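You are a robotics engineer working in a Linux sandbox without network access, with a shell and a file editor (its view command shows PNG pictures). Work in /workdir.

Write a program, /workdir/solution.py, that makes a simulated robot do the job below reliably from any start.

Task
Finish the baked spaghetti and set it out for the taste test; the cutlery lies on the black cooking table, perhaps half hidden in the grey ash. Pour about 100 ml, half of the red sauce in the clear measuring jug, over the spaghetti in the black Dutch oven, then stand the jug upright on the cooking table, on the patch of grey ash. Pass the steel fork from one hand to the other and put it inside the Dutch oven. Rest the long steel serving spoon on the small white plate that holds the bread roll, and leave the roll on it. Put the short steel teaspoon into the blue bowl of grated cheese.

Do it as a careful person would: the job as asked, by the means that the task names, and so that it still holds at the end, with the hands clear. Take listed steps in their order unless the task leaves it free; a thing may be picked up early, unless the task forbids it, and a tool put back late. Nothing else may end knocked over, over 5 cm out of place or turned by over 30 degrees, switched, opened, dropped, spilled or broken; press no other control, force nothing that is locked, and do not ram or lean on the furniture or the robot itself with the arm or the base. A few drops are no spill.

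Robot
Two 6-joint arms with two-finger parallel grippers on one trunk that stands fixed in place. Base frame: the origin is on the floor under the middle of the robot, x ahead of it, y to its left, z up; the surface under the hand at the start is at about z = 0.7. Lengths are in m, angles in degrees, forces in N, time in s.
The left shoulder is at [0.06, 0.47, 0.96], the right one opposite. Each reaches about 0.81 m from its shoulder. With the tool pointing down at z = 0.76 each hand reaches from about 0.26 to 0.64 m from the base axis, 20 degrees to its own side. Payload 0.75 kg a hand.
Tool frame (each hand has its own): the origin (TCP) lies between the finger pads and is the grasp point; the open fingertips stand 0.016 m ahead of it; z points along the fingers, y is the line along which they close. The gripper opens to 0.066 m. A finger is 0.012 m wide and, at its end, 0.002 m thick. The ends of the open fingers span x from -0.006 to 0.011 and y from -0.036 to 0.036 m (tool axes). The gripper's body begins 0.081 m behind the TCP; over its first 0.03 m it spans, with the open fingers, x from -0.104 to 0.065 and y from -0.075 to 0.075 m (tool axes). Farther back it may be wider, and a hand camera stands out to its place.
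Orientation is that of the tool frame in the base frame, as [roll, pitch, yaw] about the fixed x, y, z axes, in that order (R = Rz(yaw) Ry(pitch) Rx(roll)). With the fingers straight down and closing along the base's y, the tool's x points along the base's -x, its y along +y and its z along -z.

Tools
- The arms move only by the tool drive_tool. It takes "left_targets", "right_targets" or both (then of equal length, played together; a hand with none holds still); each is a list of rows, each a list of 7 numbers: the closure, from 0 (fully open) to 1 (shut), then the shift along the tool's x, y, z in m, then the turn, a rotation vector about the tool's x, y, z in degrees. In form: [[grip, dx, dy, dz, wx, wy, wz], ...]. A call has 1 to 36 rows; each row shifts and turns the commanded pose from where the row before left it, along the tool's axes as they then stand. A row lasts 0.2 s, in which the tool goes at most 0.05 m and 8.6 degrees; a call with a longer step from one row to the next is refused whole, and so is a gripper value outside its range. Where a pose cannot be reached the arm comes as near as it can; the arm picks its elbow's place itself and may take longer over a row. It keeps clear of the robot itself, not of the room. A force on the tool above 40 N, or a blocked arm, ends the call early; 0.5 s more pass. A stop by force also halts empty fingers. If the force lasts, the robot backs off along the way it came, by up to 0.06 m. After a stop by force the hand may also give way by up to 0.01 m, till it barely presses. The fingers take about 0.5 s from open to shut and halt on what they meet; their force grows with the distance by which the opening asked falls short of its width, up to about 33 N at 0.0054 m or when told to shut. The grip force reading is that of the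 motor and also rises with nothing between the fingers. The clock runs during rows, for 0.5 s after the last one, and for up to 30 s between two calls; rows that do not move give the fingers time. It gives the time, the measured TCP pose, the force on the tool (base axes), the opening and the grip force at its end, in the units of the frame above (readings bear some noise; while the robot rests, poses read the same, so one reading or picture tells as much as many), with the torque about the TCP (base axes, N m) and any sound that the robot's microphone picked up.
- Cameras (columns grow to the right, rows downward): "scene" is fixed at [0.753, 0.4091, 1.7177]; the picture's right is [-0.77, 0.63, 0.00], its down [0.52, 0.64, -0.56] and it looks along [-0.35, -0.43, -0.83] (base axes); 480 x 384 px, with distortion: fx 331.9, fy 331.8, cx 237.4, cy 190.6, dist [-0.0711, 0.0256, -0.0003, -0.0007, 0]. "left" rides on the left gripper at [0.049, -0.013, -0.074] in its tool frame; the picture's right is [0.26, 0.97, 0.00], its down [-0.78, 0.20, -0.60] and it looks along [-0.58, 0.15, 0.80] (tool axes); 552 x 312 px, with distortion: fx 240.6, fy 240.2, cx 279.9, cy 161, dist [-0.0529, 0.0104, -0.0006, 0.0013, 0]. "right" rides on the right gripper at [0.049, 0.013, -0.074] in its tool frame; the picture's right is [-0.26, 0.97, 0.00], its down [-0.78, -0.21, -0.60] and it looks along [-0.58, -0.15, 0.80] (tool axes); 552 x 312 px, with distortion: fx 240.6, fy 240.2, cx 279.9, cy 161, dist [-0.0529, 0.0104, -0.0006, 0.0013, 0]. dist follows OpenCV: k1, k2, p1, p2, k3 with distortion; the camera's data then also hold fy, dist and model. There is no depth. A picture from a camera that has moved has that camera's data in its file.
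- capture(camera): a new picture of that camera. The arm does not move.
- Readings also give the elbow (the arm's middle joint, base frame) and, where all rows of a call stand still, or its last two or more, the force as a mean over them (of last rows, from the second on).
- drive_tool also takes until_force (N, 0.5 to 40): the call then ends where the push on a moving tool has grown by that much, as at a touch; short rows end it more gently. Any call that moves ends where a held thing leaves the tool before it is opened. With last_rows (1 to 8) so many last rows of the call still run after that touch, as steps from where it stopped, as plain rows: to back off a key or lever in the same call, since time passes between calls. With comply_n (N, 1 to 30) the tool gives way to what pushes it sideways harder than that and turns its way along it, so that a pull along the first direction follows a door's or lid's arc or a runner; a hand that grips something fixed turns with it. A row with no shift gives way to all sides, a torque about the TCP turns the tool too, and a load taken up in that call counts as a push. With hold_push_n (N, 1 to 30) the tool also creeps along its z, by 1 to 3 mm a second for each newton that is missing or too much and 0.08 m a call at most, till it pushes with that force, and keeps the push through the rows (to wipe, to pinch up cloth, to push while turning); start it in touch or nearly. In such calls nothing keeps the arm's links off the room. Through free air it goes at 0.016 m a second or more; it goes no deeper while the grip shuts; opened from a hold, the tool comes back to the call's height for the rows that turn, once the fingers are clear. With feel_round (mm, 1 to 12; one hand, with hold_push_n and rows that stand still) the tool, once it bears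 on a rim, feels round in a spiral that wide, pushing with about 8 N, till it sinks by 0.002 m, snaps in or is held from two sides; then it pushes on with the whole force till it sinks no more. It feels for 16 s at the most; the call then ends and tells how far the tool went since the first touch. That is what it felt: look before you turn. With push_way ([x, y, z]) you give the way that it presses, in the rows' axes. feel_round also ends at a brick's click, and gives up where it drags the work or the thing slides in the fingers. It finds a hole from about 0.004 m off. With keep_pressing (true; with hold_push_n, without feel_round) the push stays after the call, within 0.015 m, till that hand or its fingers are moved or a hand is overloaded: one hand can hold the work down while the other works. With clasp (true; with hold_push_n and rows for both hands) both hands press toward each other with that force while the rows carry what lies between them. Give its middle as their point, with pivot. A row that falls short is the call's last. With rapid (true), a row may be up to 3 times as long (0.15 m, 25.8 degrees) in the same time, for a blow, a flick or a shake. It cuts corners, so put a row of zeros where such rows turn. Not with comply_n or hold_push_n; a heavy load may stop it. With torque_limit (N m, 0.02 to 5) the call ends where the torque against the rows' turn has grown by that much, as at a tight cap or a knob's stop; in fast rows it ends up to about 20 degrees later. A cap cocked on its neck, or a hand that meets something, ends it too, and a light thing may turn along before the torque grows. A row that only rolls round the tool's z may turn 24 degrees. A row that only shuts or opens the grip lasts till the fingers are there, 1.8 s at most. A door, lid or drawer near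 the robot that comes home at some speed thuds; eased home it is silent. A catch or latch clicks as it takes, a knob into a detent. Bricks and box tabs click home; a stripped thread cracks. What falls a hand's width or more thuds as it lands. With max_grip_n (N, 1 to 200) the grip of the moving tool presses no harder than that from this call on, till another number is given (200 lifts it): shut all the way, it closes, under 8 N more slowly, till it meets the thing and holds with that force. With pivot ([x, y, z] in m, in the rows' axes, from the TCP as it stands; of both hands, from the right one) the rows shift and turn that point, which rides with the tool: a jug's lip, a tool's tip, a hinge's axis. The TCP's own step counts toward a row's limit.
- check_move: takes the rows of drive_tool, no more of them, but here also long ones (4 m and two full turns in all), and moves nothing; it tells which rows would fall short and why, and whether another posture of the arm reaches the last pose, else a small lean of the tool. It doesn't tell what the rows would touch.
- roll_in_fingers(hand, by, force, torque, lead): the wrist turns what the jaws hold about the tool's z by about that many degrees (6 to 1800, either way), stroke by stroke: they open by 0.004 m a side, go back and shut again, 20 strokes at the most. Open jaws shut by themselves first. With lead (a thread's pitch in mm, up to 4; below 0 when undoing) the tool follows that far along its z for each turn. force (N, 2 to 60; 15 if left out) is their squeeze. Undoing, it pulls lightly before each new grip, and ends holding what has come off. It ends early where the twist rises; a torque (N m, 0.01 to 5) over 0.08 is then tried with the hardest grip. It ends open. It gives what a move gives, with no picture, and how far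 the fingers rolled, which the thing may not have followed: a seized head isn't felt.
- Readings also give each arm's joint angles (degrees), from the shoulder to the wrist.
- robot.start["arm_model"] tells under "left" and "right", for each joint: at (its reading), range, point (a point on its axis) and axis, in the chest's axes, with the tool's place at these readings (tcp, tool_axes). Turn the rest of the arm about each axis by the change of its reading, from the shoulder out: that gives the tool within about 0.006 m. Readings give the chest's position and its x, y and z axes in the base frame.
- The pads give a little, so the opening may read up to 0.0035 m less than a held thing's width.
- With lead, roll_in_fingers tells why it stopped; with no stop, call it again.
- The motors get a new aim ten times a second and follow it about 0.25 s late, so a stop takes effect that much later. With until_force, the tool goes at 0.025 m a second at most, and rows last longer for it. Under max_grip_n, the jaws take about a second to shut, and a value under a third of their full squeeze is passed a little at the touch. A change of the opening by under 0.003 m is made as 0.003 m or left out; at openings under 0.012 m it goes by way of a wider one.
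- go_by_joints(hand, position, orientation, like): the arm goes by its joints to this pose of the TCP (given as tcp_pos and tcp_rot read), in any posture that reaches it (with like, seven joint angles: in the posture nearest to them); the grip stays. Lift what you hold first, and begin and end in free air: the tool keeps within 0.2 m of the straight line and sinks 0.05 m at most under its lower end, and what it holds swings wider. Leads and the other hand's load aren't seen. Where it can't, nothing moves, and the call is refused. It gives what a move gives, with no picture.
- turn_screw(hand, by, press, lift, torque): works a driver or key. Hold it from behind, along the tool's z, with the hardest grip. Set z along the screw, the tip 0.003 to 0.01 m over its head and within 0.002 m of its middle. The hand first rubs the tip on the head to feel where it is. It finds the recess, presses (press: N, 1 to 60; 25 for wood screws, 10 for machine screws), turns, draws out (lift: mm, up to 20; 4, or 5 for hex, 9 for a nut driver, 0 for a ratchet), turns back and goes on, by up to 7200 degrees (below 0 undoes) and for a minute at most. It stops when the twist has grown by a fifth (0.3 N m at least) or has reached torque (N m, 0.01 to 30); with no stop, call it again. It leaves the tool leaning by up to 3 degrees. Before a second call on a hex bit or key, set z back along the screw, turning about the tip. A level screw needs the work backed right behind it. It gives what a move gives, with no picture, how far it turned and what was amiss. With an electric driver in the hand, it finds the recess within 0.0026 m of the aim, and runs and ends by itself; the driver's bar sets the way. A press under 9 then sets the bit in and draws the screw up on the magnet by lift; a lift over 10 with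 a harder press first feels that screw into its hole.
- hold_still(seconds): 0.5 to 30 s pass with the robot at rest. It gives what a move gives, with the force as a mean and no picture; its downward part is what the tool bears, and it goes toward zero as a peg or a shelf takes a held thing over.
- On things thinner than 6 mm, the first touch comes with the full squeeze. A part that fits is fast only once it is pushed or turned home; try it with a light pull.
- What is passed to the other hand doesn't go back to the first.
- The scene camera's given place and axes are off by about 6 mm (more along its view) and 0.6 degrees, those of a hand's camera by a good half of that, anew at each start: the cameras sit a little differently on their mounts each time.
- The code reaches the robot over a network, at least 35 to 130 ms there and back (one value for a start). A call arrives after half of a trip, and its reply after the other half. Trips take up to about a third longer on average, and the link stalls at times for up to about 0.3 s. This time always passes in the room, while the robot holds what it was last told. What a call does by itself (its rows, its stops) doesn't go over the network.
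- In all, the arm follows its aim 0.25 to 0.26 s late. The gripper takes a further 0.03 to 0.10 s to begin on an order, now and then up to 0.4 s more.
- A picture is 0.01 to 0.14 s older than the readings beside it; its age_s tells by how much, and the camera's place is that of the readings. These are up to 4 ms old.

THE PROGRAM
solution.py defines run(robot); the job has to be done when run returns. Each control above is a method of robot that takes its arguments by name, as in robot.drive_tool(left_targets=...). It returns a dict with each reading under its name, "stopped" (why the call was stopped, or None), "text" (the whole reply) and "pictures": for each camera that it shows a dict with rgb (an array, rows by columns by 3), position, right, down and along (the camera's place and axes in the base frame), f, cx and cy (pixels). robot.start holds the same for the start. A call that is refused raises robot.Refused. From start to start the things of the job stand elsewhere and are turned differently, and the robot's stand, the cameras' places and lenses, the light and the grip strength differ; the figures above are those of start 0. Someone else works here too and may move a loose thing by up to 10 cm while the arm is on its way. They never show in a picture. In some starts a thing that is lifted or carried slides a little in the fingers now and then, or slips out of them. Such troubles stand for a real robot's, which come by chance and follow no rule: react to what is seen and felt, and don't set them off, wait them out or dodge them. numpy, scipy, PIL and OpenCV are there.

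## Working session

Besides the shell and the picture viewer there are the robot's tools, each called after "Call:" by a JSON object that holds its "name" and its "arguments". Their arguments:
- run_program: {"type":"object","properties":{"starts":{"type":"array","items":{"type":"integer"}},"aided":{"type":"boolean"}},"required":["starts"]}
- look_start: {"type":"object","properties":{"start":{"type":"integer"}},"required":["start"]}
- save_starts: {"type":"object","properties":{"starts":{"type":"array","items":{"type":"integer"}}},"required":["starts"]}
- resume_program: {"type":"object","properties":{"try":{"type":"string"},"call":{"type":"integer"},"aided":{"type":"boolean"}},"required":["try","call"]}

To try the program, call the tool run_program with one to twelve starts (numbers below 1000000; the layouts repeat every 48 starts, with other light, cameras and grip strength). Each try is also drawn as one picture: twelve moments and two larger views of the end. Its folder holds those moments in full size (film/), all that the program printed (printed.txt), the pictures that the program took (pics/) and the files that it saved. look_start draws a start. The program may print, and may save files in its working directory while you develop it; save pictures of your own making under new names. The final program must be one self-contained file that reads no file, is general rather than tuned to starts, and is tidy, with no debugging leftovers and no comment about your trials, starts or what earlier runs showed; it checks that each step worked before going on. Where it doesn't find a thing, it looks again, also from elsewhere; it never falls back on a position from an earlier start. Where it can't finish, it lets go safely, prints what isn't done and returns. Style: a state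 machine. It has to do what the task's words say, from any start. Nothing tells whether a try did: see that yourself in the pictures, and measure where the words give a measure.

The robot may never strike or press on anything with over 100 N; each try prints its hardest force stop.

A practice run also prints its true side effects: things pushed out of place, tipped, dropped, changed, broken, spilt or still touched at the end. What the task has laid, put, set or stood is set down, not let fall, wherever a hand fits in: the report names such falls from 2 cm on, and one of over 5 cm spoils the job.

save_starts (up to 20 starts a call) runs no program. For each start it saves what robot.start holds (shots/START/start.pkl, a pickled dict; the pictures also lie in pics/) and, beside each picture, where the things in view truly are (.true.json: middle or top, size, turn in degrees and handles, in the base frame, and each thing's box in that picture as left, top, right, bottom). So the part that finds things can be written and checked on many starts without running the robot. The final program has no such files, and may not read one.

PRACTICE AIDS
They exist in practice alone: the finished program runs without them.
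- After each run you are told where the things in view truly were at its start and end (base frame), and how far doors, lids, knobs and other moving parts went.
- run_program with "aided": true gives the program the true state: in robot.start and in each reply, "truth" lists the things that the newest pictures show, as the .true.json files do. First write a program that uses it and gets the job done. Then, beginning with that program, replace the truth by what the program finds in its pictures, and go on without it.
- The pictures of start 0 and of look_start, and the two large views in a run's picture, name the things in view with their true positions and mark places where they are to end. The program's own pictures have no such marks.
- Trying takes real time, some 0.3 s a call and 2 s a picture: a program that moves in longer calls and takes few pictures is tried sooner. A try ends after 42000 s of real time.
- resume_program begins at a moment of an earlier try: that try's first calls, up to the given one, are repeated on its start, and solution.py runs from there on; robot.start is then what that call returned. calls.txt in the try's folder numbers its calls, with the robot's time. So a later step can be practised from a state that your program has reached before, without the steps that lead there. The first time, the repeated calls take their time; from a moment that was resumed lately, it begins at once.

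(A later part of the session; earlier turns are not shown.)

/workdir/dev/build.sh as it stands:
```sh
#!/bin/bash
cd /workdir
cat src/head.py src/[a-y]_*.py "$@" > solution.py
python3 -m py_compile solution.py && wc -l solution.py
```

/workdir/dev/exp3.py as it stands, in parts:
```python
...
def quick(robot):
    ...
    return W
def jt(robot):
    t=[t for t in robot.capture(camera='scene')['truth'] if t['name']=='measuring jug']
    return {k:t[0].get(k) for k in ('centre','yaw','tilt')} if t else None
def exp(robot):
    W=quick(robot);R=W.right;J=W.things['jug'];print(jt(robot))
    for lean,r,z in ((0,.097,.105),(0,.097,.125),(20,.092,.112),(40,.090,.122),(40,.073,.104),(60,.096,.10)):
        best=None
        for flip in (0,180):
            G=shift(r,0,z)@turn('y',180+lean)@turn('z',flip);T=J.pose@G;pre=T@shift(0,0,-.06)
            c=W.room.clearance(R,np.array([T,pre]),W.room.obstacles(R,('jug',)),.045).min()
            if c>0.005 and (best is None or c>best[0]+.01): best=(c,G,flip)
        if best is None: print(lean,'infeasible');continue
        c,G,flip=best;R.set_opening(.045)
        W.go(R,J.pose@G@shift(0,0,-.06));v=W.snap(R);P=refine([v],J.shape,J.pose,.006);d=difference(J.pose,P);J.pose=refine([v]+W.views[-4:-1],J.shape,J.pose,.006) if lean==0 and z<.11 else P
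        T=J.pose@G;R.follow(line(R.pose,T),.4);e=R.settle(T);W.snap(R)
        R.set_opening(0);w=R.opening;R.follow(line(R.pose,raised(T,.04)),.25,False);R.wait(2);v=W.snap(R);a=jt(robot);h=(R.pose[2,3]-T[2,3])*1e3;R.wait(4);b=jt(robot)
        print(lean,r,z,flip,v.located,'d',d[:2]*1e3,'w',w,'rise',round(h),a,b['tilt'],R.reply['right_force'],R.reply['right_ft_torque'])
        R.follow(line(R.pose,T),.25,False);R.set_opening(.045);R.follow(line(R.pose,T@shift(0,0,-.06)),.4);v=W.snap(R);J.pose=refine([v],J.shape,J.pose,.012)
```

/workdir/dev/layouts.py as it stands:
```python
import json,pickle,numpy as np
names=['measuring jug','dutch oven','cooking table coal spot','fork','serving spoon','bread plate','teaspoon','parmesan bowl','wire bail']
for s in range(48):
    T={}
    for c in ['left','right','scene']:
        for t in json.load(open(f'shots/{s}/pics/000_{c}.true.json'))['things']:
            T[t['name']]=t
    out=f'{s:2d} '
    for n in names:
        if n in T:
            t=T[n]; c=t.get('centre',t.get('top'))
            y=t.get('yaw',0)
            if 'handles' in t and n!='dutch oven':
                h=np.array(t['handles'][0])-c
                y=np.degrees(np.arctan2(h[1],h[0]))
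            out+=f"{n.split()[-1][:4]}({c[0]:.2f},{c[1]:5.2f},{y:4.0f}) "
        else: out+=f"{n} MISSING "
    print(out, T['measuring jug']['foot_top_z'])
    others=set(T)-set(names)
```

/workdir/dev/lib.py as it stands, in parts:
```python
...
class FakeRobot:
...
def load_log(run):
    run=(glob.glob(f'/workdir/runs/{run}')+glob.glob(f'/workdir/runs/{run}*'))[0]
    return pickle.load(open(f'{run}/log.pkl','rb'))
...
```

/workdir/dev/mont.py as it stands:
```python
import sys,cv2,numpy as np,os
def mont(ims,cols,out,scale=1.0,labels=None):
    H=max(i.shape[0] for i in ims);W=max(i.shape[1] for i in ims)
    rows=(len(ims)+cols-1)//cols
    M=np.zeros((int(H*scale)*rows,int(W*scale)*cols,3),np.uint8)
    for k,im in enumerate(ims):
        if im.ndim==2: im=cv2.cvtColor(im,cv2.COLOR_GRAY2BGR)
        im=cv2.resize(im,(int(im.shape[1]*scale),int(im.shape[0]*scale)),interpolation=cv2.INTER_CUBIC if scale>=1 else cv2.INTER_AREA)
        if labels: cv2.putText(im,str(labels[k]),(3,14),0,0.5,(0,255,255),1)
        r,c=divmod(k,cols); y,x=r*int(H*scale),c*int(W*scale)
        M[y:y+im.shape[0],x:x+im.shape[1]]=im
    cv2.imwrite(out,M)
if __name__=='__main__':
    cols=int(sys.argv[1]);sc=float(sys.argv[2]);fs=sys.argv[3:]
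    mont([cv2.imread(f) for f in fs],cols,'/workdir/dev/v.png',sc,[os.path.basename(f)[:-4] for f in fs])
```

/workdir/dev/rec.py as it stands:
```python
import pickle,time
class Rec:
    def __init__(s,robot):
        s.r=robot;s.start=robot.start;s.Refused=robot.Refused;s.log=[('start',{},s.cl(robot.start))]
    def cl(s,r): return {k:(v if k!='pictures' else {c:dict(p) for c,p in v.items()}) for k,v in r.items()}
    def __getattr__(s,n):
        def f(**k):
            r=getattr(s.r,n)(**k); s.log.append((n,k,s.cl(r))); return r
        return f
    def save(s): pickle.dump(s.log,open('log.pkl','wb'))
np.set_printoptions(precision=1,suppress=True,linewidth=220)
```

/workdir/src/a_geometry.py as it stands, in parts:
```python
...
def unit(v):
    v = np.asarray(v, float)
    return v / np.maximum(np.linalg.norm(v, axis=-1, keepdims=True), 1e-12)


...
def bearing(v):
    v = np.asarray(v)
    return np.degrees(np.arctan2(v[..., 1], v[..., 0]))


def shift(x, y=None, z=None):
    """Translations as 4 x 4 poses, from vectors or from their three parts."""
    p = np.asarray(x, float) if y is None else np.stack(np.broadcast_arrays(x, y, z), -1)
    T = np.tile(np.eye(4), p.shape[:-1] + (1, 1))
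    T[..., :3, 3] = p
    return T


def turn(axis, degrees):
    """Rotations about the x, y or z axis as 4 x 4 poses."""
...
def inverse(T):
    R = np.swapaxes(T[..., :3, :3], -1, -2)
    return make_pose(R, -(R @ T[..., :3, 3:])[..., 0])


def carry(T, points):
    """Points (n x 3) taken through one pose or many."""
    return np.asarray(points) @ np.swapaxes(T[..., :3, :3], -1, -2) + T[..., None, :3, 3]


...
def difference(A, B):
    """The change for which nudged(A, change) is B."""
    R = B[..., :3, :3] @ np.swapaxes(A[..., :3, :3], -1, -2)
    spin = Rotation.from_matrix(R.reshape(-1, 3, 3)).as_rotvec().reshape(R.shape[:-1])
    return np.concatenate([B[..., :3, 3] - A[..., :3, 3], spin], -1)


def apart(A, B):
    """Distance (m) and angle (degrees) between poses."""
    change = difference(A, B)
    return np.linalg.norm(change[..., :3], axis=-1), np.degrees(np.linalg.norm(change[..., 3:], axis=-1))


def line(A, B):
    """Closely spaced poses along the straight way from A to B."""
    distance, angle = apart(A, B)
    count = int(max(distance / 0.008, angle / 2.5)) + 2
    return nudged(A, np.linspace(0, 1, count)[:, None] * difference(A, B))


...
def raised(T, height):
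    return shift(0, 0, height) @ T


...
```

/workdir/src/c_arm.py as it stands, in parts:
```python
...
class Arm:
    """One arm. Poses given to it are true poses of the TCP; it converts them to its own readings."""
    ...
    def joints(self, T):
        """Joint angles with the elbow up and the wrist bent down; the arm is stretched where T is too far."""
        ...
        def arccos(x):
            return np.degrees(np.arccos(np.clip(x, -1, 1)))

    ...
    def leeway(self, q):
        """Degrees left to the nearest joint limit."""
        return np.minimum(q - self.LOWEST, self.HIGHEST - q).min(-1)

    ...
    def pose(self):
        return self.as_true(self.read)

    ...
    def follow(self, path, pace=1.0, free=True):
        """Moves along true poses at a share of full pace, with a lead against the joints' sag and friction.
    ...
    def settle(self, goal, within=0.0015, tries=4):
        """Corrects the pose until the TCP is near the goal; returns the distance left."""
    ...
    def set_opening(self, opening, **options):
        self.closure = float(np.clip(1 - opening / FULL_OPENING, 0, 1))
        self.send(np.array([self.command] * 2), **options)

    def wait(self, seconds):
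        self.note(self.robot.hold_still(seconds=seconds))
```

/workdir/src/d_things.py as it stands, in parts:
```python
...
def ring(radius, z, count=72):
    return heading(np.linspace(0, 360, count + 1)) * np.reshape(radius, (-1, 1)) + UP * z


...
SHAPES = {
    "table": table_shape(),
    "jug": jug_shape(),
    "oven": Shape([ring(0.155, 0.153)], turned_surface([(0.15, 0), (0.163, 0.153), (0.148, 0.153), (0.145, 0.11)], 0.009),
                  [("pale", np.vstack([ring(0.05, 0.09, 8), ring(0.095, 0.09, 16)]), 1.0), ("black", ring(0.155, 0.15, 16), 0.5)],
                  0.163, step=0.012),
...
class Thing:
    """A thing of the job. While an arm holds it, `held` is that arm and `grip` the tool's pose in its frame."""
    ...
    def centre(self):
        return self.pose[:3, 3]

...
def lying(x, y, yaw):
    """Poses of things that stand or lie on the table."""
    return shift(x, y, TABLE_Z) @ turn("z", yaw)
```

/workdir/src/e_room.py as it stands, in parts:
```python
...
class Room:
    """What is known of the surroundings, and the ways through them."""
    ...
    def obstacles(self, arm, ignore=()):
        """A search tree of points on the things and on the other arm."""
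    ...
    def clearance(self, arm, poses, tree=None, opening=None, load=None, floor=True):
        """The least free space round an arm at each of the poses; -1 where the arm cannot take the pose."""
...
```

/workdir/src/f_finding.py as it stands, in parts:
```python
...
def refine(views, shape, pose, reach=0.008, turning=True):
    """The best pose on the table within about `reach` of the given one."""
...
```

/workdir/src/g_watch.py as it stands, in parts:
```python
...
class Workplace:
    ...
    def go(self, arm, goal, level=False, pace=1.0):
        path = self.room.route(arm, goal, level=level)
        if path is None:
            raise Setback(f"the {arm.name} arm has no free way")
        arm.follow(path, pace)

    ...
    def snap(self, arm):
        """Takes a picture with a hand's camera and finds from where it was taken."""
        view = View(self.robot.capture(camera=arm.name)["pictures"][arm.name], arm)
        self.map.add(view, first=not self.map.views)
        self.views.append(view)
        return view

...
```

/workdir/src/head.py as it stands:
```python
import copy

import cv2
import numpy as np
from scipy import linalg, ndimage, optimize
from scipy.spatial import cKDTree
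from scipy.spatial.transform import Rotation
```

View /workdir/dev/v.png

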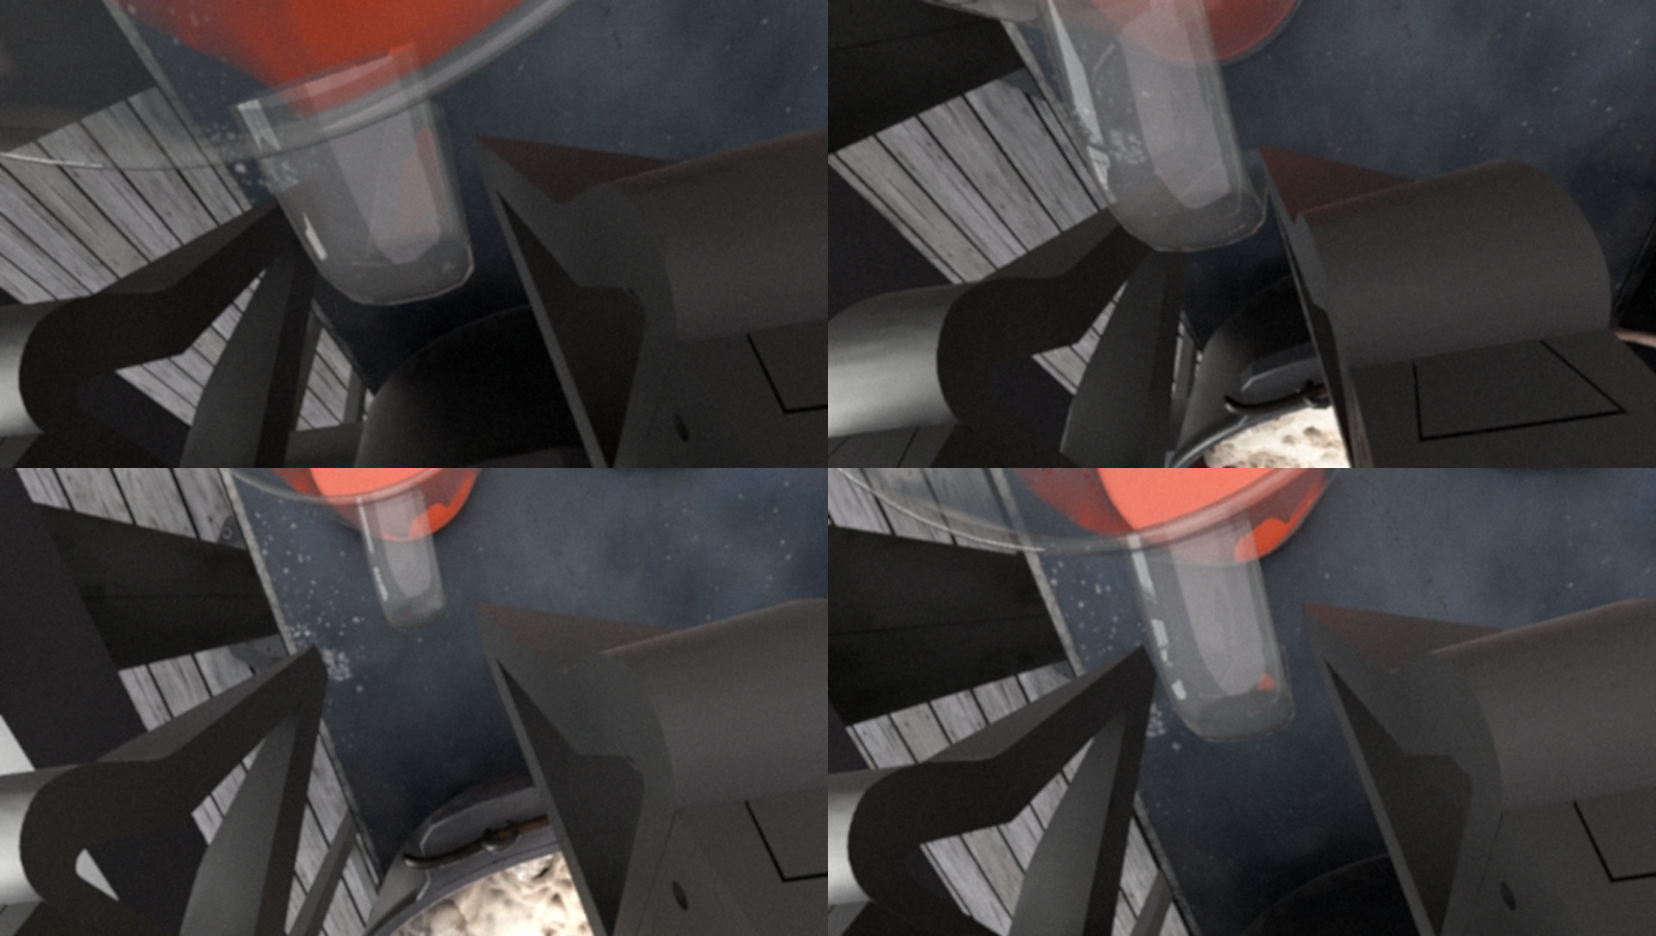

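```bash
cd /workdir && python3 - <<'E'
import re
s=open('dev/exp3.py').read()
base=s[:s.index('def jt(robot)')]
open('dev/quick.py','w').write(base+'''def jtruth(robot):
    for cam in ('scene','right','left'):
        t=[t for t in robot.capture(camera=cam)['truth'] if t['name']=='measuring jug']
        if t: return t[0]
def jpose(t):
    c=np.array(t['centre']);h=unit((np.array(t['handles'][0])-c)*[1,1,0]);ax=c-.015*h;return lying(ax[0],ax[1],bearing(h))
''')
open('dev/exp4.py','w').write('''
def exp(robot):
    SHAPES['oven'].surface=np.vstack([SHAPES['oven'].surface,ring(.19,.14,150),ring(.18,.12,150)])
    W=quick(robot);R=W.right;J=W.things['jug'];off=J.centre-jpose(jtruth(robot))[:3,3];print(off*1e3)
    W.room.floor=.705
    rad=lambda z,lean,depth: [shift(.0965,0,z)@turn('x',180+s*lean)@turn('z',f)@shift(0,0,depth) for s in(1,-1) for f in(90,-90)]
    side=lambda r,z,lean: [shift(r,0,z)@turn('y',180+lean)@turn('z',f) for f in(0,180)]
    rim=lambda a,d: [turn('z',s*a)@shift(.0585,0,.145)@turn('y',5)@turn('x',180)@turn('z',f)@shift(0,0,d) for s in(1,-1) for f in(90,-90)]
    tests=[('rad45',rad(.085,45,.005),.036),('rad60',rad(.085,60,.01),.036),('rad30',rad(.08,30,.0),.03),('rad80',rad(.09,80,.015),.036),('rim30',rim(35,.02),.036),('side70',side(.095,.08,70),.045),('side30',side(.092,.075,25),.045)]
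    for name,Gs,op in tests:
        J.pose=shift(off)@jpose(jtruth(robot));best=None
        for G in Gs:
            T=J.pose@G;c=W.room.clearance(R,np.array([T,T@shift(0,0,-.06),raised(T,.2)]),W.room.obstacles(R,('jug',)),op).min()
            c=min(c,.02)+1e-4*R.leeway(R.joints(T))
            if c>0.008 and (best is None or c>best[0]): best=(c,G)
        if best is None: print(name,'infeasible');continue
        G=best[1];R.set_opening(op)
        try: W.go(R,J.pose@G@shift(0,0,-.07))
        except Setback as e: print(name,e);continue
        P=shift(off)@jpose(jtruth(robot))
        if apart(P,J.pose)[0]>.005: print('moved');J.pose=P;W.go(R,J.pose@G@shift(0,0,-.07))
        v=W.snap(R);P=refine([v],J.shape,J.pose,.004);d=difference(J.pose,P);J.pose=P
        T=J.pose@G;R.settle(T@shift(0,0,-.07));R.follow(line(R.pose,T),.4);e=R.settle(T);W.snap(R)
        R.set_opening(0);w=R.opening;t0=jtruth(robot);U=raised(T,.2);R.follow(line(R.pose,U),.4,False);R.wait(2);W.snap(R)
        def rel():
            t=jtruth(robot);P=R.pose@inverse(G);c=carry(inverse(P),[np.array(t['centre'])+off])[0]-[.015,0,.0725]
            return f"[{t['tilt']} vs {np.degrees(np.arccos(P[2,2])):.0f} c{np.round(c*1e3)} w{R.opening}]"
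        s=f"{name} d{d[:2]*1e3} w{w} t0 {t0['tilt']} {rel()}"
        C=U@inverse(G)@shift(0,0,.07);path=C@turn('y',-np.linspace(0,50,26))@inverse(C)@U
        if W.room.clearance(R,path,W.room.obstacles(R,('jug',)),.01,carry(inverse(G),J.shape.surface[::5])).min()>.01 and np.abs(np.diff(R.joints(path),axis=0)).max()<15:
            R.follow(path,.4,False);R.wait(2);W.snap(R);s+=rel();R.follow(path[::-1],.4,False);R.wait(1);s+=rel()
        print(s)
        R.follow(line(R.pose,raised(T,.02)),.4,False);R.follow(line(R.pose,T),.2,False);R.set_opening(op);R.follow(line(R.pose,T@shift(0,0,-.07)),.3)
''')
E
dev/build.sh dev/rec.py dev/quick.py dev/exp4.py; python3 dev/layouts.py | head -14
```

```text
1155 solution.py
 0 jug(0.26,-0.01, -81) oven(0.36,-0.35, -74) spot(0.40, 0.18, -90) fork(0.28, 0.35, 176) spoo(0.36, 0.16,-166) plat(0.48, 0.00, -90) teas(0.28, 0.27, 180) bowl(0.51, 0.36, -50) bail(0.45,-0.33,  13)  [0.7, 0.845]
 1 jug(0.32,-0.03, 180) oven(0.45,-0.32, -13) spot(0.45, 0.18, -90) fork(0.33, 0.36, 163) spoo(0.48, 0.12,   0) plat(0.53, 0.00, -90) teas(0.31, 0.20,  -3) bowl(0.58, 0.23, -89) bail(0.48,-0.23,  73)  [0.7, 0.845]
 2 jug(0.33,-0.05,-174) oven(0.40,-0.33,   4) spot(0.45, 0.18, -90) fork(0.36, 0.33, 180) spoo(0.41, 0.11, 180) plat(0.53, 0.00, -90) teas(0.35, 0.25,   6) bowl(0.55, 0.26,  30) bail(0.40,-0.24,  91)  [0.7, 0.845]
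 3 jug(0.32,-0.03, 180) oven(0.45,-0.33, 165) spot(0.45, 0.18, -90) fork(0.42, 0.31, -96) spoo(0.41, 0.11, 180) plat(0.53, 0.00, -90) teas(0.30, 0.24,-150) bowl(0.53, 0.30, -92) wire bail MISSING  [0.7, 0.845]
 4 jug(0.36,-0.03, 180) oven(0.50,-0.30,  13) spot(0.50, 0.18, -90) fork(0.40, 0.33,-176) spoo(0.42, 0.14, 177) plat(0.58, 0.00, -90) teas(0.39, 0.23, 180) bowl(0.58, 0.33, -60) bail(0.48,-0.21, 100)  [0.7, 0.845]
 5 jug(0.32,-0.03, 180) oven(0.45,-0.40, -85) spot(0.45, 0.18, -90) fork(0.36, 0.33, 180) spoo(0.41, 0.11, 180) plat(0.53, 0.00, -90) teas(0.32, 0.26, 156) bowl(0.58, 0.35, 176) wire bail MISSING  [0.7, 0.845]
 6 jug(0.38,-0.02,-174) oven(0.49,-0.39,   8) spot(0.50, 0.18, -90) fork(0.41, 0.33, 180) spoo(0.46, 0.11, 180) plat(0.58, 0.00, -90) teas(0.46, 0.27, -15) bowl(0.62, 0.28,-154) bail(0.48,-0.30,  95)  [0.7, 0.845]
 7 jug(0.32,-0.03, 180) oven(0.41,-0.36, -13) spot(0.45, 0.18, -90) fork(0.33, 0.21,   0) spoo(0.41, 0.11, 180) plat(0.53, 0.00, -90) teas(0.39, 0.31, 129) bowl(0.53, 0.29,  88) bail(0.44,-0.27,  75)  [0.7, 0.845]
 8 jug(0.38,-0.01, -79) oven(0.50,-0.37,  -4) spot(0.50, 0.13, -90) fork(0.42, 0.33,-165) spoo(0.43, 0.14,  -3) plat(0.58,-0.05, -90) teas(0.39, 0.24, 171) bowl(0.60, 0.32, 176) bail(0.51,-0.28,  82)  [0.7, 0.845]
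 9 jug(0.38,-0.05,-176) oven(0.46,-0.39,-179) spot(0.50, 0.13, -90) fork(0.43, 0.30,-170) spoo(0.46, 0.06, 180) plat(0.58,-0.05, -90) teas(0.40, 0.14,-168) bowl(0.63, 0.30, -77) wire bail MISSING  [0.7, 0.845]
10 jug(0.37, 0.04, 179) oven(0.50,-0.24,   4) spot(0.50, 0.23, -90) fork(0.37, 0.40, 138) spoo(0.46, 0.16, 180) plat(0.58, 0.05, -90) teas(0.38, 0.26, -15) bowl(0.57, 0.38, -27) bail(0.50,-0.14,  91)  [0.7, 0.845]
11 jug(0.32,-0.03, 180) oven(0.42,-0.34,  20) spot(0.45, 0.18, -90) fork(0.36, 0.35,  19) spoo(0.44, 0.15,  -8) plat(0.53, 0.00, -90) teas(0.42, 0.27,-177) bowl(0.59, 0.35, 148) bail(0.39,-0.24, 107)  [0.7, 0.845]
12 jug(0.36,-0.03, 180) oven(0.50,-0.31, -95) spot(0.50, 0.18, -90) fork(0.50, 0.31, -98) spoo(0.46, 0.11, 180) plat(0.58, 0.00, -90) teas(0.41, 0.22, 131) bowl(0.60, 0.26,   2) wire bail MISSING  [0.7, 0.845]
13 jug(0.28,-0.00,  79) oven(0.39,-0.32, -83) spot(0.40, 0.18, -90) fork(0.31, 0.34,  17) spoo(0.32, 0.16,   5) plat(0.48, 0.00, -90) teas(0.27, 0.25,-165) bowl(0.54, 0.24,-113) wire bail MISSING  [0.7, 0.845]Exception ignored on flushing sys.stdout:
BrokenPipeError: [Errno 32] Broken pipe
```

Call:
{"name": "run_program", "arguments": {"starts": [3,1,32], "aided": true}}

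```text
start 3: the program ran to its end; ended at 88 s after 48 calls; force stops 0; side effects: none; picture: runs/010_start3/film.png
truly, at the start (base frame, m): measuring jug middle [0.315, -0.03, 0.772], turned 180.0 degrees; dutch oven middle [0.452, -0.331, 0.777], turned 165.0 degrees; cooking table coal spot top [0.45, 0.18, 0.7], turned -90.0 degrees; fork middle [0.425, 0.31, 0.711], turned 85.0 degrees; serving spoon middle [0.41, 0.11, 0.711], turned 0.0 degrees; bread plate middle [0.53, 0.0, 0.71], turned -90.0 degrees; teaspoon middle [0.303, 0.242, 0.707], turned 30.0 degrees; parmesan bowl middle [0.531, 0.299, 0.728], turned -92.0 degrees; cheesy meatball middle [0.376, -0.242, 0.787]; cheesy meatball middle [0.473, -0.204, 0.786]; baked spaghetti serving middle [0.385, -0.249, 0.766]; plain meatball middle [0.334, -0.296, 0.787]; baked spaghetti serving middle [0.476, -0.227, 0.768]; baked spaghetti serving middle [0.441, -0.288, 0.77]; baked spaghetti serving middle [0.344, -0.328, 0.765]; bread roll middle [0.53, 0.0, 0.73]
truly, at the end (base frame, m): measuring jug middle [0.313, -0.033, 0.772], turned -179.0 degrees; dutch oven middle [0.452, -0.331, 0.777], turned 165.0 degrees; cooking table coal spot top [0.45, 0.18, 0.7], turned -90.0 degrees; fork middle [0.425, 0.31, 0.711], turned 85.0 degrees; serving spoon middle [0.41, 0.11, 0.711], turned 0.0 degrees; bread plate middle [0.53, 0.0, 0.71], turned -90.0 degrees; teaspoon middle [0.303, 0.242, 0.707], turned 30.0 degrees; parmesan bowl middle [0.531, 0.299, 0.728], turned -92.0 degrees; cheesy meatball middle [0.376, -0.242, 0.787]; baked spaghetti serving middle [0.385, -0.249, 0.766]; plain meatball middle [0.334, -0.296, 0.787]; cheesy meatball middle [0.473, -0.204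, 0.786]; baked spaghetti serving middle [0.476, -0.227, 0.768]; baked spaghetti serving middle [0.344, -0.328, 0.765]; baked spaghetti serving middle [0.441, -0.288, 0.77]; bread roll middle [0.53, 0.0, 0.73]
truly, parts that move: wire bail turns from 0 (shut) to 90 (open) degrees: -0 at the start, -0 to -0 on the way, -0 at the end
jug [330.1 -30.3 700. ] 179.16775476790414 1.2579538117456777
[ 0.1 -0.3  0. ]
rad45 infeasible
rad60 infeasible
rad30 infeasible
rad80 infeasible
rim30 d[ 0.2 -1.5] w0.0027 t0 1 [2 vs 2 c[3. 1. 1.] w0.0027]
side70 infeasible
side30 infeasible

start 1: the program ran to its end; ended at 82 s after 49 calls; force stops 0; side effects: none; picture: runs/010_start1/film.png
truly, at the start (base frame, m): measuring jug middle [0.315, -0.03, 0.772], turned 180.0 degrees; dutch oven middle [0.453, -0.32, 0.777], turned -13.0 degrees; cooking table coal spot top [0.45, 0.18, 0.7], turned -90.0 degrees; fork middle [0.325, 0.357, 0.711], turned -18.0 degrees; serving spoon middle [0.482, 0.125, 0.711], turned 179.0 degrees; bread plate middle [0.53, 0.0, 0.71], turned -90.0 degrees; teaspoon middle [0.309, 0.205, 0.707], turned 178.0 degrees; parmesan bowl middle [0.584, 0.226, 0.728], turned -89.0 degrees; cheesy meatball middle [0.324, -0.282, 0.799]; wire bail middle [0.477, -0.228, 0.835], turned to -0.0 degrees (shut 0.0, open 90.0); baked spaghetti serving middle [0.376, -0.24, 0.767]; baked spaghetti serving middle [0.422, -0.213, 0.769]; plain meatball middle [0.317, -0.314, 0.791]; baked spaghetti serving middle [0.345, -0.289, 0.769]; baked spaghetti serving middle [0.476, -0.213, 0.768]; cheesy meatball middle [0.331, -0.349, 0.801]
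truly, at the end (base frame, m): measuring jug middle [0.317, -0.029, 0.772], turned -179.0 degrees; dutch oven middle [0.453, -0.32, 0.777], turned -13.0 degrees; cooking table coal spot top [0.45, 0.18, 0.7], turned -90.0 degrees; fork middle [0.325, 0.357, 0.711], turned -18.0 degrees; serving spoon middle [0.482, 0.125, 0.711], turned 179.0 degrees; bread plate middle [0.53, 0.0, 0.71], turned -90.0 degrees; teaspoon middle [0.309, 0.205, 0.707], turned 178.0 degrees; parmesan bowl middle [0.584, 0.226, 0.728], turned -89.0 degrees; baked spaghetti serving middle [0.376, -0.24, 0.767]; baked spaghetti serving middle [0.422, -0.213, 0.769]; cheesy meatball middle [0.324, -0.282, 0.799]; wire bail middle [0.477, -0.228, 0.835], turned to -0.0 degrees (shut 0.0, open 90.0); baked spaghetti serving middle [0.345, -0.289, 0.769]; baked spaghetti serving middle [0.476, -0.213, 0.768]; baked spaghetti serving middle [0.44, -0.277, 0.77]; cheesy meatball middle [0.331, -0.349, 0.801]
truly, parts that move: wire bail turns from 0 (shut) to 90 (open) degrees: -0 at the start, -0 to -0 on the way, -0 at the end
jug [324.1 -24.7 700. ] 179.78476416411314 2.9998721244810422
[-5.9  5.3  0. ]
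rad45 infeasible
rad60 infeasible
rad30 infeasible
rad80 infeasible
rim30 d[-0.7 -1.1] w0.0026 t0 0 [1 vs 1 c[-0. -3.  1.] w0.0026]
side70 infeasible
side30 infeasible

start 32: the program crashed; ended at 90 s after 51 calls; force stops 2, the hardest at 40 N; side effects: measuring jug tipped; spilled 167 ml or g; measuring jug is still touched; something was spilt; picture: runs/010_start32/film.png
truly, at the start (base frame, m): measuring jug middle [0.367, -0.041, 0.772], turned -91.0 degrees; dutch oven middle [0.401, -0.379, 0.777], turned -78.0 degrees; cooking table coal spot top [0.45, 0.18, 0.7], turned -90.0 degrees; fork middle [0.442, 0.374, 0.711], turned -2.0 degrees; serving spoon middle [0.41, 0.11, 0.711], turned 0.0 degrees; bread plate middle [0.53, 0.0, 0.71], turned -90.0 degrees; teaspoon middle [0.388, 0.237, 0.707], turned -143.0 degrees; parmesan bowl middle [0.567, 0.271, 0.728], turned 33.0 degrees; cheesy meatball middle [0.321, -0.282, 0.801]; cheesy meatball middle [0.294, -0.303, 0.792]; baked spaghetti serving middle [0.334, -0.286, 0.768]; baked spaghetti serving middle [0.382, -0.269, 0.769]; baked spaghetti serving middle [0.44, -0.275, 0.767]; baked spaghetti serving middle [0.301, -0.336, 0.765]; baked spaghetti serving middle [0.371, -0.346, 0.771]; bread roll middle [0.53, 0.0, 0.73]
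truly, at the end (base frame, m): measuring jug middle [0.369, -0.104, 0.775], turned -71.0 degrees; dutch oven middle [0.4, -0.37, 0.777], turned -83.0 degrees; cooking table coal spot top [0.45, 0.18, 0.7], turned -90.0 degrees; fork middle [0.442, 0.374, 0.711], turned -2.0 degrees; serving spoon middle [0.41, 0.11, 0.711], turned 0.0 degrees; bread plate middle [0.53, 0.0, 0.71], turned -90.0 degrees; teaspoon middle [0.388, 0.237, 0.707], turned -143.0 degrees; parmesan bowl middle [0.567, 0.271, 0.728], turned 33.0 degrees; baked spaghetti serving middle [0.391, -0.259, 0.769]; baked spaghetti serving middle [0.341, -0.271, 0.768]; baked spaghetti serving middle [0.448, -0.27, 0.767]; bread roll middle [0.53, 0.0, 0.73]; baked spaghetti serving middle [0.304, -0.318, 0.765]; baked spaghetti serving middle [0.373, -0.335, 0.771]; baked spaghetti serving middle [0.436, -0.343, 0.77]; wire bail middle [0.495, -0.361, 0.835], turned to -0.0 degrees (shut 0.0, open 90.0)
truly, parts that move: wire bail turns from 0 (shut) to 90 (open) degrees: -0 at the start, -0 to -0 on the way, -0 at the end
jug [365.  -26.9 700. ] -91.52099990693384 3.2212764471304896
[-2.3 -0.9  0. ]
rad45 infeasible
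rad60 infeasible
rad30 infeasible
rad80 infeasible
rim30 infeasible
side70 the right arm was held up (stopped in row 29 (right hand): the force on the tool passed its limit at 40 N (the readings are from after the stop); the commanded pose is now the measured one)
side30 d[-4.1  4.4] w0.018 t0 0 [69 vs 3 c[ 58.   1. -72.] w0.0183]
Traceback (most recent call last):
  File "solution.py", line 1100, in run
    try: exp(robot)
         ~~~^^^^^^^
  File "solution.py", line 1155, in exp
    R.follow(line(R.pose,raised(T,.02)),.4,False);R.follow(line(R.pose,T),.2,False);R.set_opening(op);R.follow(line(R.pose,T@shift(0,0,-.07)),.3)
    ~~~~~~~~^^^^^^^^^^^^^^^^^^^^^^^^^^^^^^^^^^^^^
  File "solution.py", line 618, in follow
    self.send(np.array(commands[1:]))
    ~~~~~~~~~^^^^^^^^^^^^^^^^^^^^^^^^
  File "solution.py", line 592, in send
    raise Setback(f"the {self.name} arm was held up ({reply['stopped'] or 'out of reach'})")
<run_path>.Setback: the right arm was held up (stopped in row 17 (right hand): the force on the tool passed its limit at 40 N (the readings are from after the stop); the commanded pose is now the measured one)
```

View /workdir/runs/010_start32/film.png

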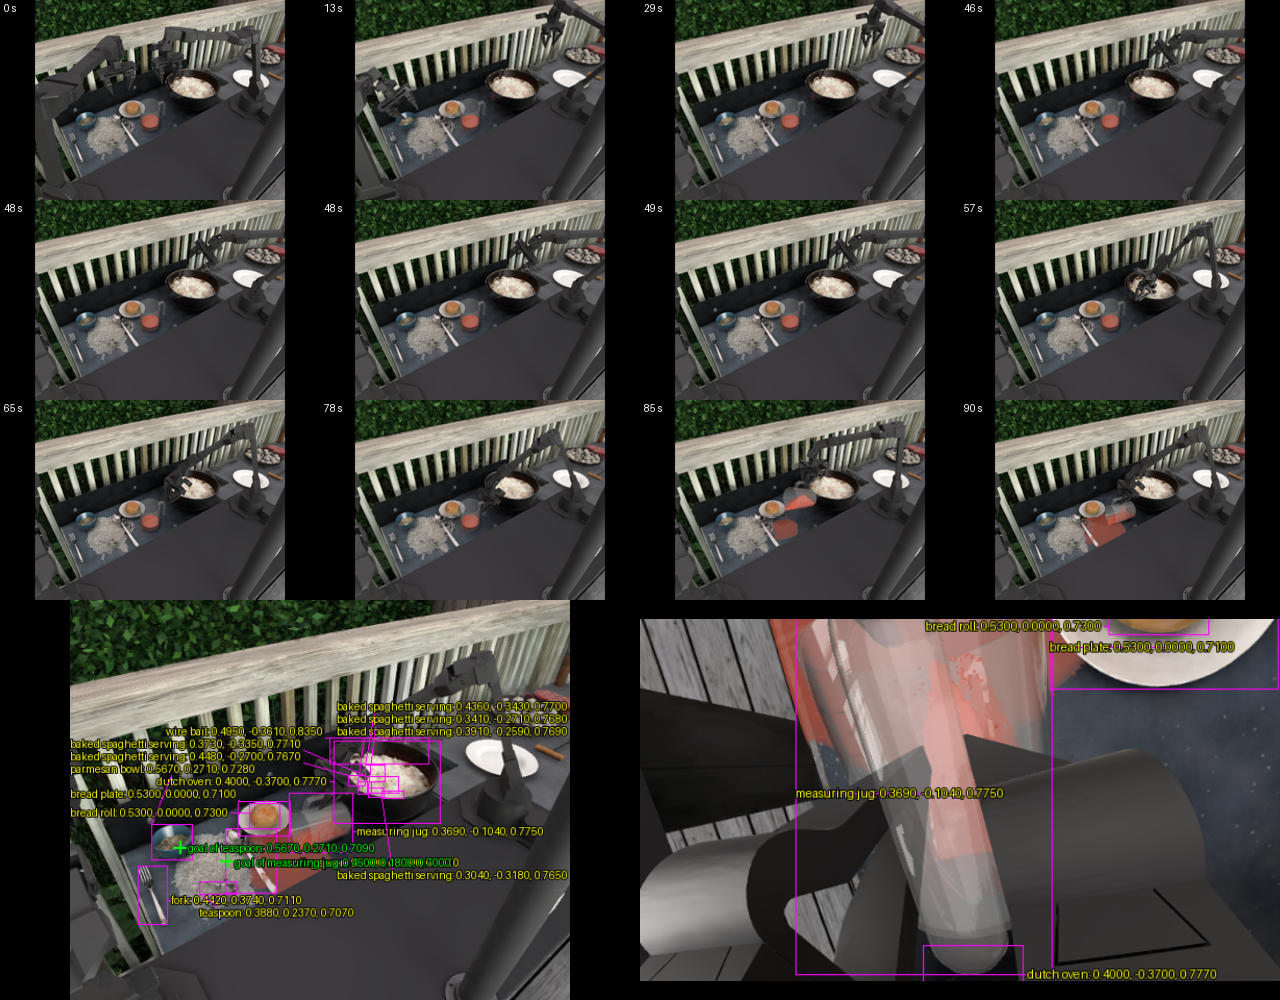

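```bash
cd /workdir; cat > dev/t20.py <<'E'
from lib import *
log=load_log('010_start3');rb=FakeRobot(log[0][2]);L,R=arms=[Arm(rb,n) for n in('left','right')];room=Room(arms);room.floor=.705;room.wall=.64
L.read=shift(0.28,.47,1.12)@turn('y',180)
room.things['oven']=Thing('oven',lying(.452,-.331,0))
J=lying(.33,-.03,180)
rad=lambda z,lean,depth: [shift(.0965,0,z)@turn('x',180+s*lean)@turn('z',f)@shift(0,0,depth) for s in(1,-1) for f in(90,-90)]
for lean in (30,45,60,80):
  for G in rad(.085,lean,.005):
    T=J@G;P=np.array([T,T@shift(0,0,-.06),raised(T,.2)])
    print(lean,T[:3,2].round(1),T[:3,0].round(1),R.joints(T),R.leeway(R.joints(P)),room.clearance(R,P,None,.036)*1e3)
E
python3 dev/t20.py; cat runs/010_start32/calls.txt | cut -c1-150 | sed -n 24,36p
```

```text
30 [-0.  -0.5 -0.9] [ 0.   0.9 -0.5] [ 72.1  58.3  53.8  -8.9  96.6 163.3] [ 5.7  3.1 -9.2] [   -1.7 -1000.  -1000. ]
30 [-0.  -0.5 -0.9] [-0.  -0.9  0.5] [ 72.1  58.3  53.8  -8.9  96.6 -16.7] [ 8.7  3.1 -9.2] [   -1.7    17.9 -1000. ]
30 [ 0.   0.5 -0.9] [0.  0.9 0.5] [ 63.1  29.7 112.6  52.   16.7 105.5] [ 2.7  7.3 25.8] [-1.7 17.9 62. ]
30 [ 0.   0.5 -0.9] [-0.  -0.9 -0.5] [ 63.1  29.7 112.6  52.   16.7 -74.5] [ 2.7  7.3 31.7] [-1.7 17.6 62. ]
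45 [-0.  -0.7 -0.7] [ 0.   0.7 -0.7] [ 73.3  78.1  19.6 -14.4 125.2 159.6] [-11.1 -18.7 -28.9] [-1000. -1000. -1000.]
45 [-0.  -0.7 -0.7] [-0.  -0.7  0.7] [ 73.3  78.1  19.6 -14.4 125.2 -20.4] [-11.1 -18.7 -28.9] [-1000. -1000. -1000.]
45 [ 0.   0.7 -0.7] [0.  0.7 0.7] [ 60.1  31.  120.6 119.9  24.   35.7] [10.  10.6 16.4] [-9.6  6.9 62. ]
45 [ 0.   0.7 -0.7] [-0.  -0.7 -0.7] [  60.1   31.   120.6  119.9   24.  -144.3] [10.  10.6 16.4] [-9.6  5.3 62. ]
60 [-0.  -0.9 -0.5] [ 0.   0.5 -0.9] [ 74.1  85.7  11.3 -21.7 140.  155. ] [-22.  -25.2 -37.9] [-1000. -1000. -1000.]
60 [-0.  -0.9 -0.5] [-0.  -0.5  0.9] [ 74.1  85.7  11.3 -21.7 140.  -25. ] [-22.  -25.2 -37.9] [-1000. -1000. -1000.]
60 [ 0.   0.9 -0.5] [-0.   0.5  0.9] [ 57.4  36.3 125.  138.7  44.9  14.2] [21.3 27.  13.8] [-19.   -1.5  62. ]
60 [ 0.   0.9 -0.5] [-0.  -0.5 -0.9] [  57.4   36.3  125.   138.7   44.9 -165.8] [ 3.2  3.4 13.8] [-19.   -1.7  62. ]
80 [-0.  -1.  -0.2] [-0.   0.2 -1. ] [ 74.6  90.9  11.3 -35.2 153.1 145.1] [-35.1 -37.2 -46. ] [-1000. -1000. -1000.]
80 [-0.  -1.  -0.2] [-0.  -0.2  1. ] [ 74.6  90.9  11.3 -35.2 153.1 -34.9] [-35.1 -37.2 -46. ] [-1000. -1000. -1000.]
80 [ 0.   1.  -0.2] [-0.   0.2  1. ] [ 55.   48.  124.4 144.   73.8   4.5] [16.  21.9 28.5] [-19. -19.  62.]
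80 [ 0.   1.  -0.2] [-0.  -0.2 -1. ] [  55.    48.   124.4  144.    73.8 -175.5] [ -6.5 -10.8  18.7] [-1000. -1000.    62.]
24 48.4 s capture
25 48.5 s capture
26 48.6 s capture
27 49.8 s drive_tool
28 56.1 s drive_tool
29 56.9 s go_by_joints
30 57.0 s capture
31 58.4 s drive_tool
32 64.8 s drive_tool
33 65.0 s capture
34 65.1 s capture
35 66.8 s drive_tool
36 68.0 s drive_tool
```

```bash
cd /workdir && cat > dev/exp5.py <<'E'

def pour_path(centre,b,tilts,low=.885):
    spin=turn('z',b+180)@turn('y',-np.asarray(tilts,float))@shift(.0715,0,-.145)
    drop=carry(spin,SHAPES['jug'].surface[::7])[...,2].min(-1)
    return shift(centre[0],centre[1],low-drop)@spin
def exp(robot):
    SHAPES['oven'].surface=np.vstack([SHAPES['oven'].surface,ring(.19,.14,150),ring(.18,.12,150)])
    W=quick(robot);R=W.right;J=W.things['jug'];off=J.centre-jpose(jtruth(robot))[:3,3];print(off*1e3)
    W.room.floor=.705;O=W.things['oven']
    strad=lambda z: [shift(.0775,0,z)@turn('x',180)@turn('z',f) for f in(90,-90)]
    rim=lambda a,d: [turn('z',s*a)@shift(.0585,0,.145)@turn('y',5)@turn('x',180)@turn('z',f)@shift(0,0,d) for s in(1,-1) for f in(90,-90)]
    tests=[('strad',strad(.108),.063),('rim30',rim(30,.025),.036),('rim50',rim(50,.025),.036),('rim80',rim(80,.025),.036)]
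    for name,Gs,op in tests:
        J.pose=shift(off)@jpose(jtruth(robot));best=None;tree=W.room.obstacles(R,('jug',))
        for G in Gs:
            T=J.pose@G;c=W.room.clearance(R,np.array([T,T@shift(0,0,-.06),raised(T,.2)]),tree,op).min()
            if c<.002: continue
            load=carry(inverse(G),J.shape.surface[::9])
            for b in range(0,360,15):
                P=pour_path(O.centre,b,np.arange(0,84,4))@G;q=R.joints(P)
                if np.abs(np.diff(q,axis=0)).max()>15 or W.room.clearance(R,P,tree,.04,load).min()<.015: continue
                s=min(R.leeway(q).min(),15)-np.abs(q[0]-R.joints(T)).max()/30
                if best is None or s>best[0]: best=(s,G,b,load,c)
        if best is None: print(name,'infeasible');continue
        _,G,b,load,c=best;R.set_opening(op)
        W.go(R,J.pose@G@shift(0,0,-.07))
        P=shift(off)@jpose(jtruth(robot))
        if apart(P,J.pose)[0]>.005: print('moved');J.pose=P;W.go(R,J.pose@G@shift(0,0,-.07))
        v=W.snap(R);P=refine([v],J.shape,J.pose,.004);d=difference(J.pose,P);J.pose=P
        T=J.pose@G;R.settle(T@shift(0,0,-.07));R.follow(line(R.pose,T),.4);e=R.settle(T);W.snap(R)
        R.set_opening(0);w=R.opening;t0=jtruth(robot);W.snap(R);U=raised(T,.03);R.follow(line(R.pose,U),.4,False);R.load=load;J.held=R
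        def rel():
            t=jtruth(robot);P=R.pose@inverse(G);c=carry(inverse(P),[np.array(t['centre'])+off])[0]-[.015,0,.0725]
            return f"[{t['tilt']} vs {np.degrees(np.arccos(P[2,2])):.0f} c{np.round(c*1e3)} w{R.opening}]"
        s=f"{name} c{c*1e3:.0f} b{b} d{d[:2]*1e3} w{w} t0 {t0['tilt']} {rel()}"
        P=pour_path(O.centre,b,np.arange(0,57,2))@G
        W.go(R,P[0],True,.6);s+=rel();R.follow(P[:15],.4);W.snap(R);R.follow(P[14:],.4);R.wait(3);W.snap(R);s+=rel();R.follow(P[::-1],.4);W.snap(R);s+=rel()
        print(s)
        W.go(R,U,True,.6);R.follow(line(R.pose,T),.2,False);R.set_opening(op);R.load=J.held=None;R.follow(line(R.pose,T@shift(0,0,-.07)),.3)
E
dev/build.sh dev/rec.py dev/quick.py dev/exp5.py
```

```text
1161 solution.py
```

Call:
{"name": "run_program", "arguments": {"starts": [12,32], "aided": true}}

```text
start 12: the program crashed; ended at 149 s after 77 calls; force stops 0; side effects: measuring jug is still touched; picture: runs/011_start12/film.png
truly, at the start (base frame, m): measuring jug middle [0.365, -0.03, 0.772], turned 180.0 degrees; dutch oven middle [0.497, -0.31, 0.777], turned -95.0 degrees; cooking table coal spot top [0.5, 0.18, 0.7], turned -90.0 degrees; fork middle [0.504, 0.309, 0.711], turned 82.0 degrees; serving spoon middle [0.46, 0.11, 0.711], turned 0.0 degrees; bread plate middle [0.58, 0.0, 0.71], turned -90.0 degrees; teaspoon middle [0.406, 0.219, 0.707], turned -50.0 degrees; parmesan bowl middle [0.599, 0.261, 0.728], turned 2.0 degrees; cheesy meatball middle [0.418, -0.204, 0.792]; cheesy meatball middle [0.451, -0.193, 0.801]; plain meatball middle [0.484, -0.174, 0.791]; cheesy meatball middle [0.368, -0.311, 0.786]; baked spaghetti serving middle [0.415, -0.238, 0.765]; cheesy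 meatball middle [0.517, -0.177, 0.799]; baked spaghetti serving middle [0.461, -0.201, 0.768]; baked spaghetti serving middle [0.39, -0.304, 0.768]
truly, at the end (base frame, m): measuring jug middle [0.466, -0.236, 0.957], turned 105.0 degrees; dutch oven middle [0.497, -0.31, 0.777], turned -95.0 degrees; cooking table coal spot top [0.5, 0.18, 0.7], turned -90.0 degrees; fork middle [0.504, 0.309, 0.711], turned 82.0 degrees; serving spoon middle [0.46, 0.11, 0.711], turned 0.0 degrees; bread plate middle [0.58, 0.0, 0.71], turned -90.0 degrees; teaspoon middle [0.406, 0.219, 0.707], turned -50.0 degrees; parmesan bowl middle [0.599, 0.261, 0.728], turned 2.0 degrees; cheesy meatball middle [0.451, -0.193, 0.801]; cheesy meatball middle [0.517, -0.177, 0.799]; plain meatball middle [0.484, -0.174, 0.791]; cheesy meatball middle [0.418, -0.204, 0.792]; wire bail middle [0.592, -0.321, 0.835], turned to -0.0 degrees (shut 0.0, open 90.0); baked spaghetti serving middle [0.461, -0.201, 0.768]; baked spaghetti serving middle [0.513, -0.199, 0.769]; baked spaghetti serving middle [0.479, -0.269, 0.771]
truly, parts that move: wire bail turns from 0 (shut) to 90 (open) degrees: -0 at the start, -0 to -0 on the way, -0 at the end
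jug [378.5 -33.1 700. ] -179.5264811610489 1.9365363953886428
[-1.5 -3.1  0. ]
strad c57 b285 d[-0.4  0.7] w0.0485 t0 0 [3 vs 2 c[-0.  5. -1.] w0.0478][2 vs 1 c[0. 4. 0.] w0.0475][57 vs 56 c[-0.  4. -1.] w0.0475][3 vs 0 c[-1.  3. -1.] w0.0475]
rim30 c62 b285 d[-1.7  1.7] w0.0036 t0 0 [1 vs 1 c[-4.  2.  2.] w0.0036][0 vs 1 c[-2.  1.  2.] w0.0036][54 vs 56 c[-2.  1.  1.] w0.0034][1 vs 1 c[-4.  1.  2.] w0.0034]
Traceback (most recent call last):
  File "solution.py", line 1100, in run
    try: exp(robot)
         ~~~^^^^^^^
  File "solution.py", line 1161, in exp
    W.go(R,U,True,.6);R.follow(line(R.pose,T),.2,False);R.set_opening(op);R.load=J.held=None;R.follow(line(R.pose,T@shift(0,0,-.07)),.3)
    ~~~~^^^^^^^^^^^^^
  File "solution.py", line 1059, in go
    raise Setback(f"the {arm.name} arm has no free way")
<run_path>.Setback: the right arm has no free way

start 32: the program ran to its end; ended at 49 s after 24 calls; force stops 0; side effects: none; picture: runs/011_start32/film.png
truly, at the start (base frame, m): measuring jug middle [0.367, -0.041, 0.772], turned -91.0 degrees; dutch oven middle [0.401, -0.379, 0.777], turned -78.0 degrees; cooking table coal spot top [0.45, 0.18, 0.7], turned -90.0 degrees; fork middle [0.442, 0.374, 0.711], turned -2.0 degrees; serving spoon middle [0.41, 0.11, 0.711], turned 0.0 degrees; bread plate middle [0.53, 0.0, 0.71], turned -90.0 degrees; teaspoon middle [0.388, 0.237, 0.707], turned -143.0 degrees; parmesan bowl middle [0.567, 0.271, 0.728], turned 33.0 degrees; cheesy meatball middle [0.321, -0.282, 0.801]; cheesy meatball middle [0.294, -0.303, 0.792]; baked spaghetti serving middle [0.334, -0.286, 0.768]; baked spaghetti serving middle [0.382, -0.269, 0.769]; baked spaghetti serving middle [0.44, -0.275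, 0.767]; baked spaghetti serving middle [0.301, -0.336, 0.765]; baked spaghetti serving middle [0.371, -0.346, 0.771]; bread roll middle [0.53, 0.0, 0.73]
truly, at the end (base frame, m): measuring jug middle [0.367, -0.041, 0.772], turned -91.0 degrees; dutch oven middle [0.401, -0.379, 0.777], turned -78.0 degrees; cooking table coal spot top [0.45, 0.18, 0.7], turned -90.0 degrees; fork middle [0.442, 0.374, 0.711], turned -2.0 degrees; serving spoon middle [0.41, 0.11, 0.711], turned 0.0 degrees; bread plate middle [0.53, 0.0, 0.71], turned -90.0 degrees; teaspoon middle [0.388, 0.237, 0.707], turned -143.0 degrees; parmesan bowl middle [0.567, 0.271, 0.728], turned 33.0 degrees; cheesy meatball middle [0.321, -0.282, 0.801]; cheesy meatball middle [0.379, -0.246, 0.799]; cheesy meatball middle [0.294, -0.303, 0.792]; plain meatball middle [0.348, -0.254, 0.791]; baked spaghetti serving middle [0.334, -0.286, 0.768]; wire bail middle [0.494, -0.361, 0.835], turned to -0.0 degrees (shut 0.0, open 90.0); baked spaghetti serving middle [0.382, -0.269, 0.769]; baked spaghetti serving middle [0.371, -0.346, 0.771]
truly, parts that move: wire bail turns from 0 (shut) to 90 (open) degrees: -0 at the start, -0 to -0 on the way, -0 at the end
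jug [367.8 -25.2 700. ] -91.73623574282068 3.6169960160367194
[0.4 0.8 0. ]
strad infeasible
rim30 infeasible
rim50 infeasible
rim80 infeasible
```

```bash
cd /workdir; python3 - <<'E'
import sys; sys.path.insert(0,'dev')
from lib import *
log=load_log('011_start12')
P=[(k,r['pictures']['right']['rgb']) for k,(n,a,r) in enumerate(log) if n=='capture' and 'right' in r.get('pictures',{})]
print([k for k,_ in P])
mont([p[...,::-1].copy() for k,p in P[4:16]],3,'dev/v.png',1.0)
E
```

```text
[13, 15, 17, 19, 25, 29, 32, 38, 41, 44, 54, 61, 64, 70, 73, 76]
```

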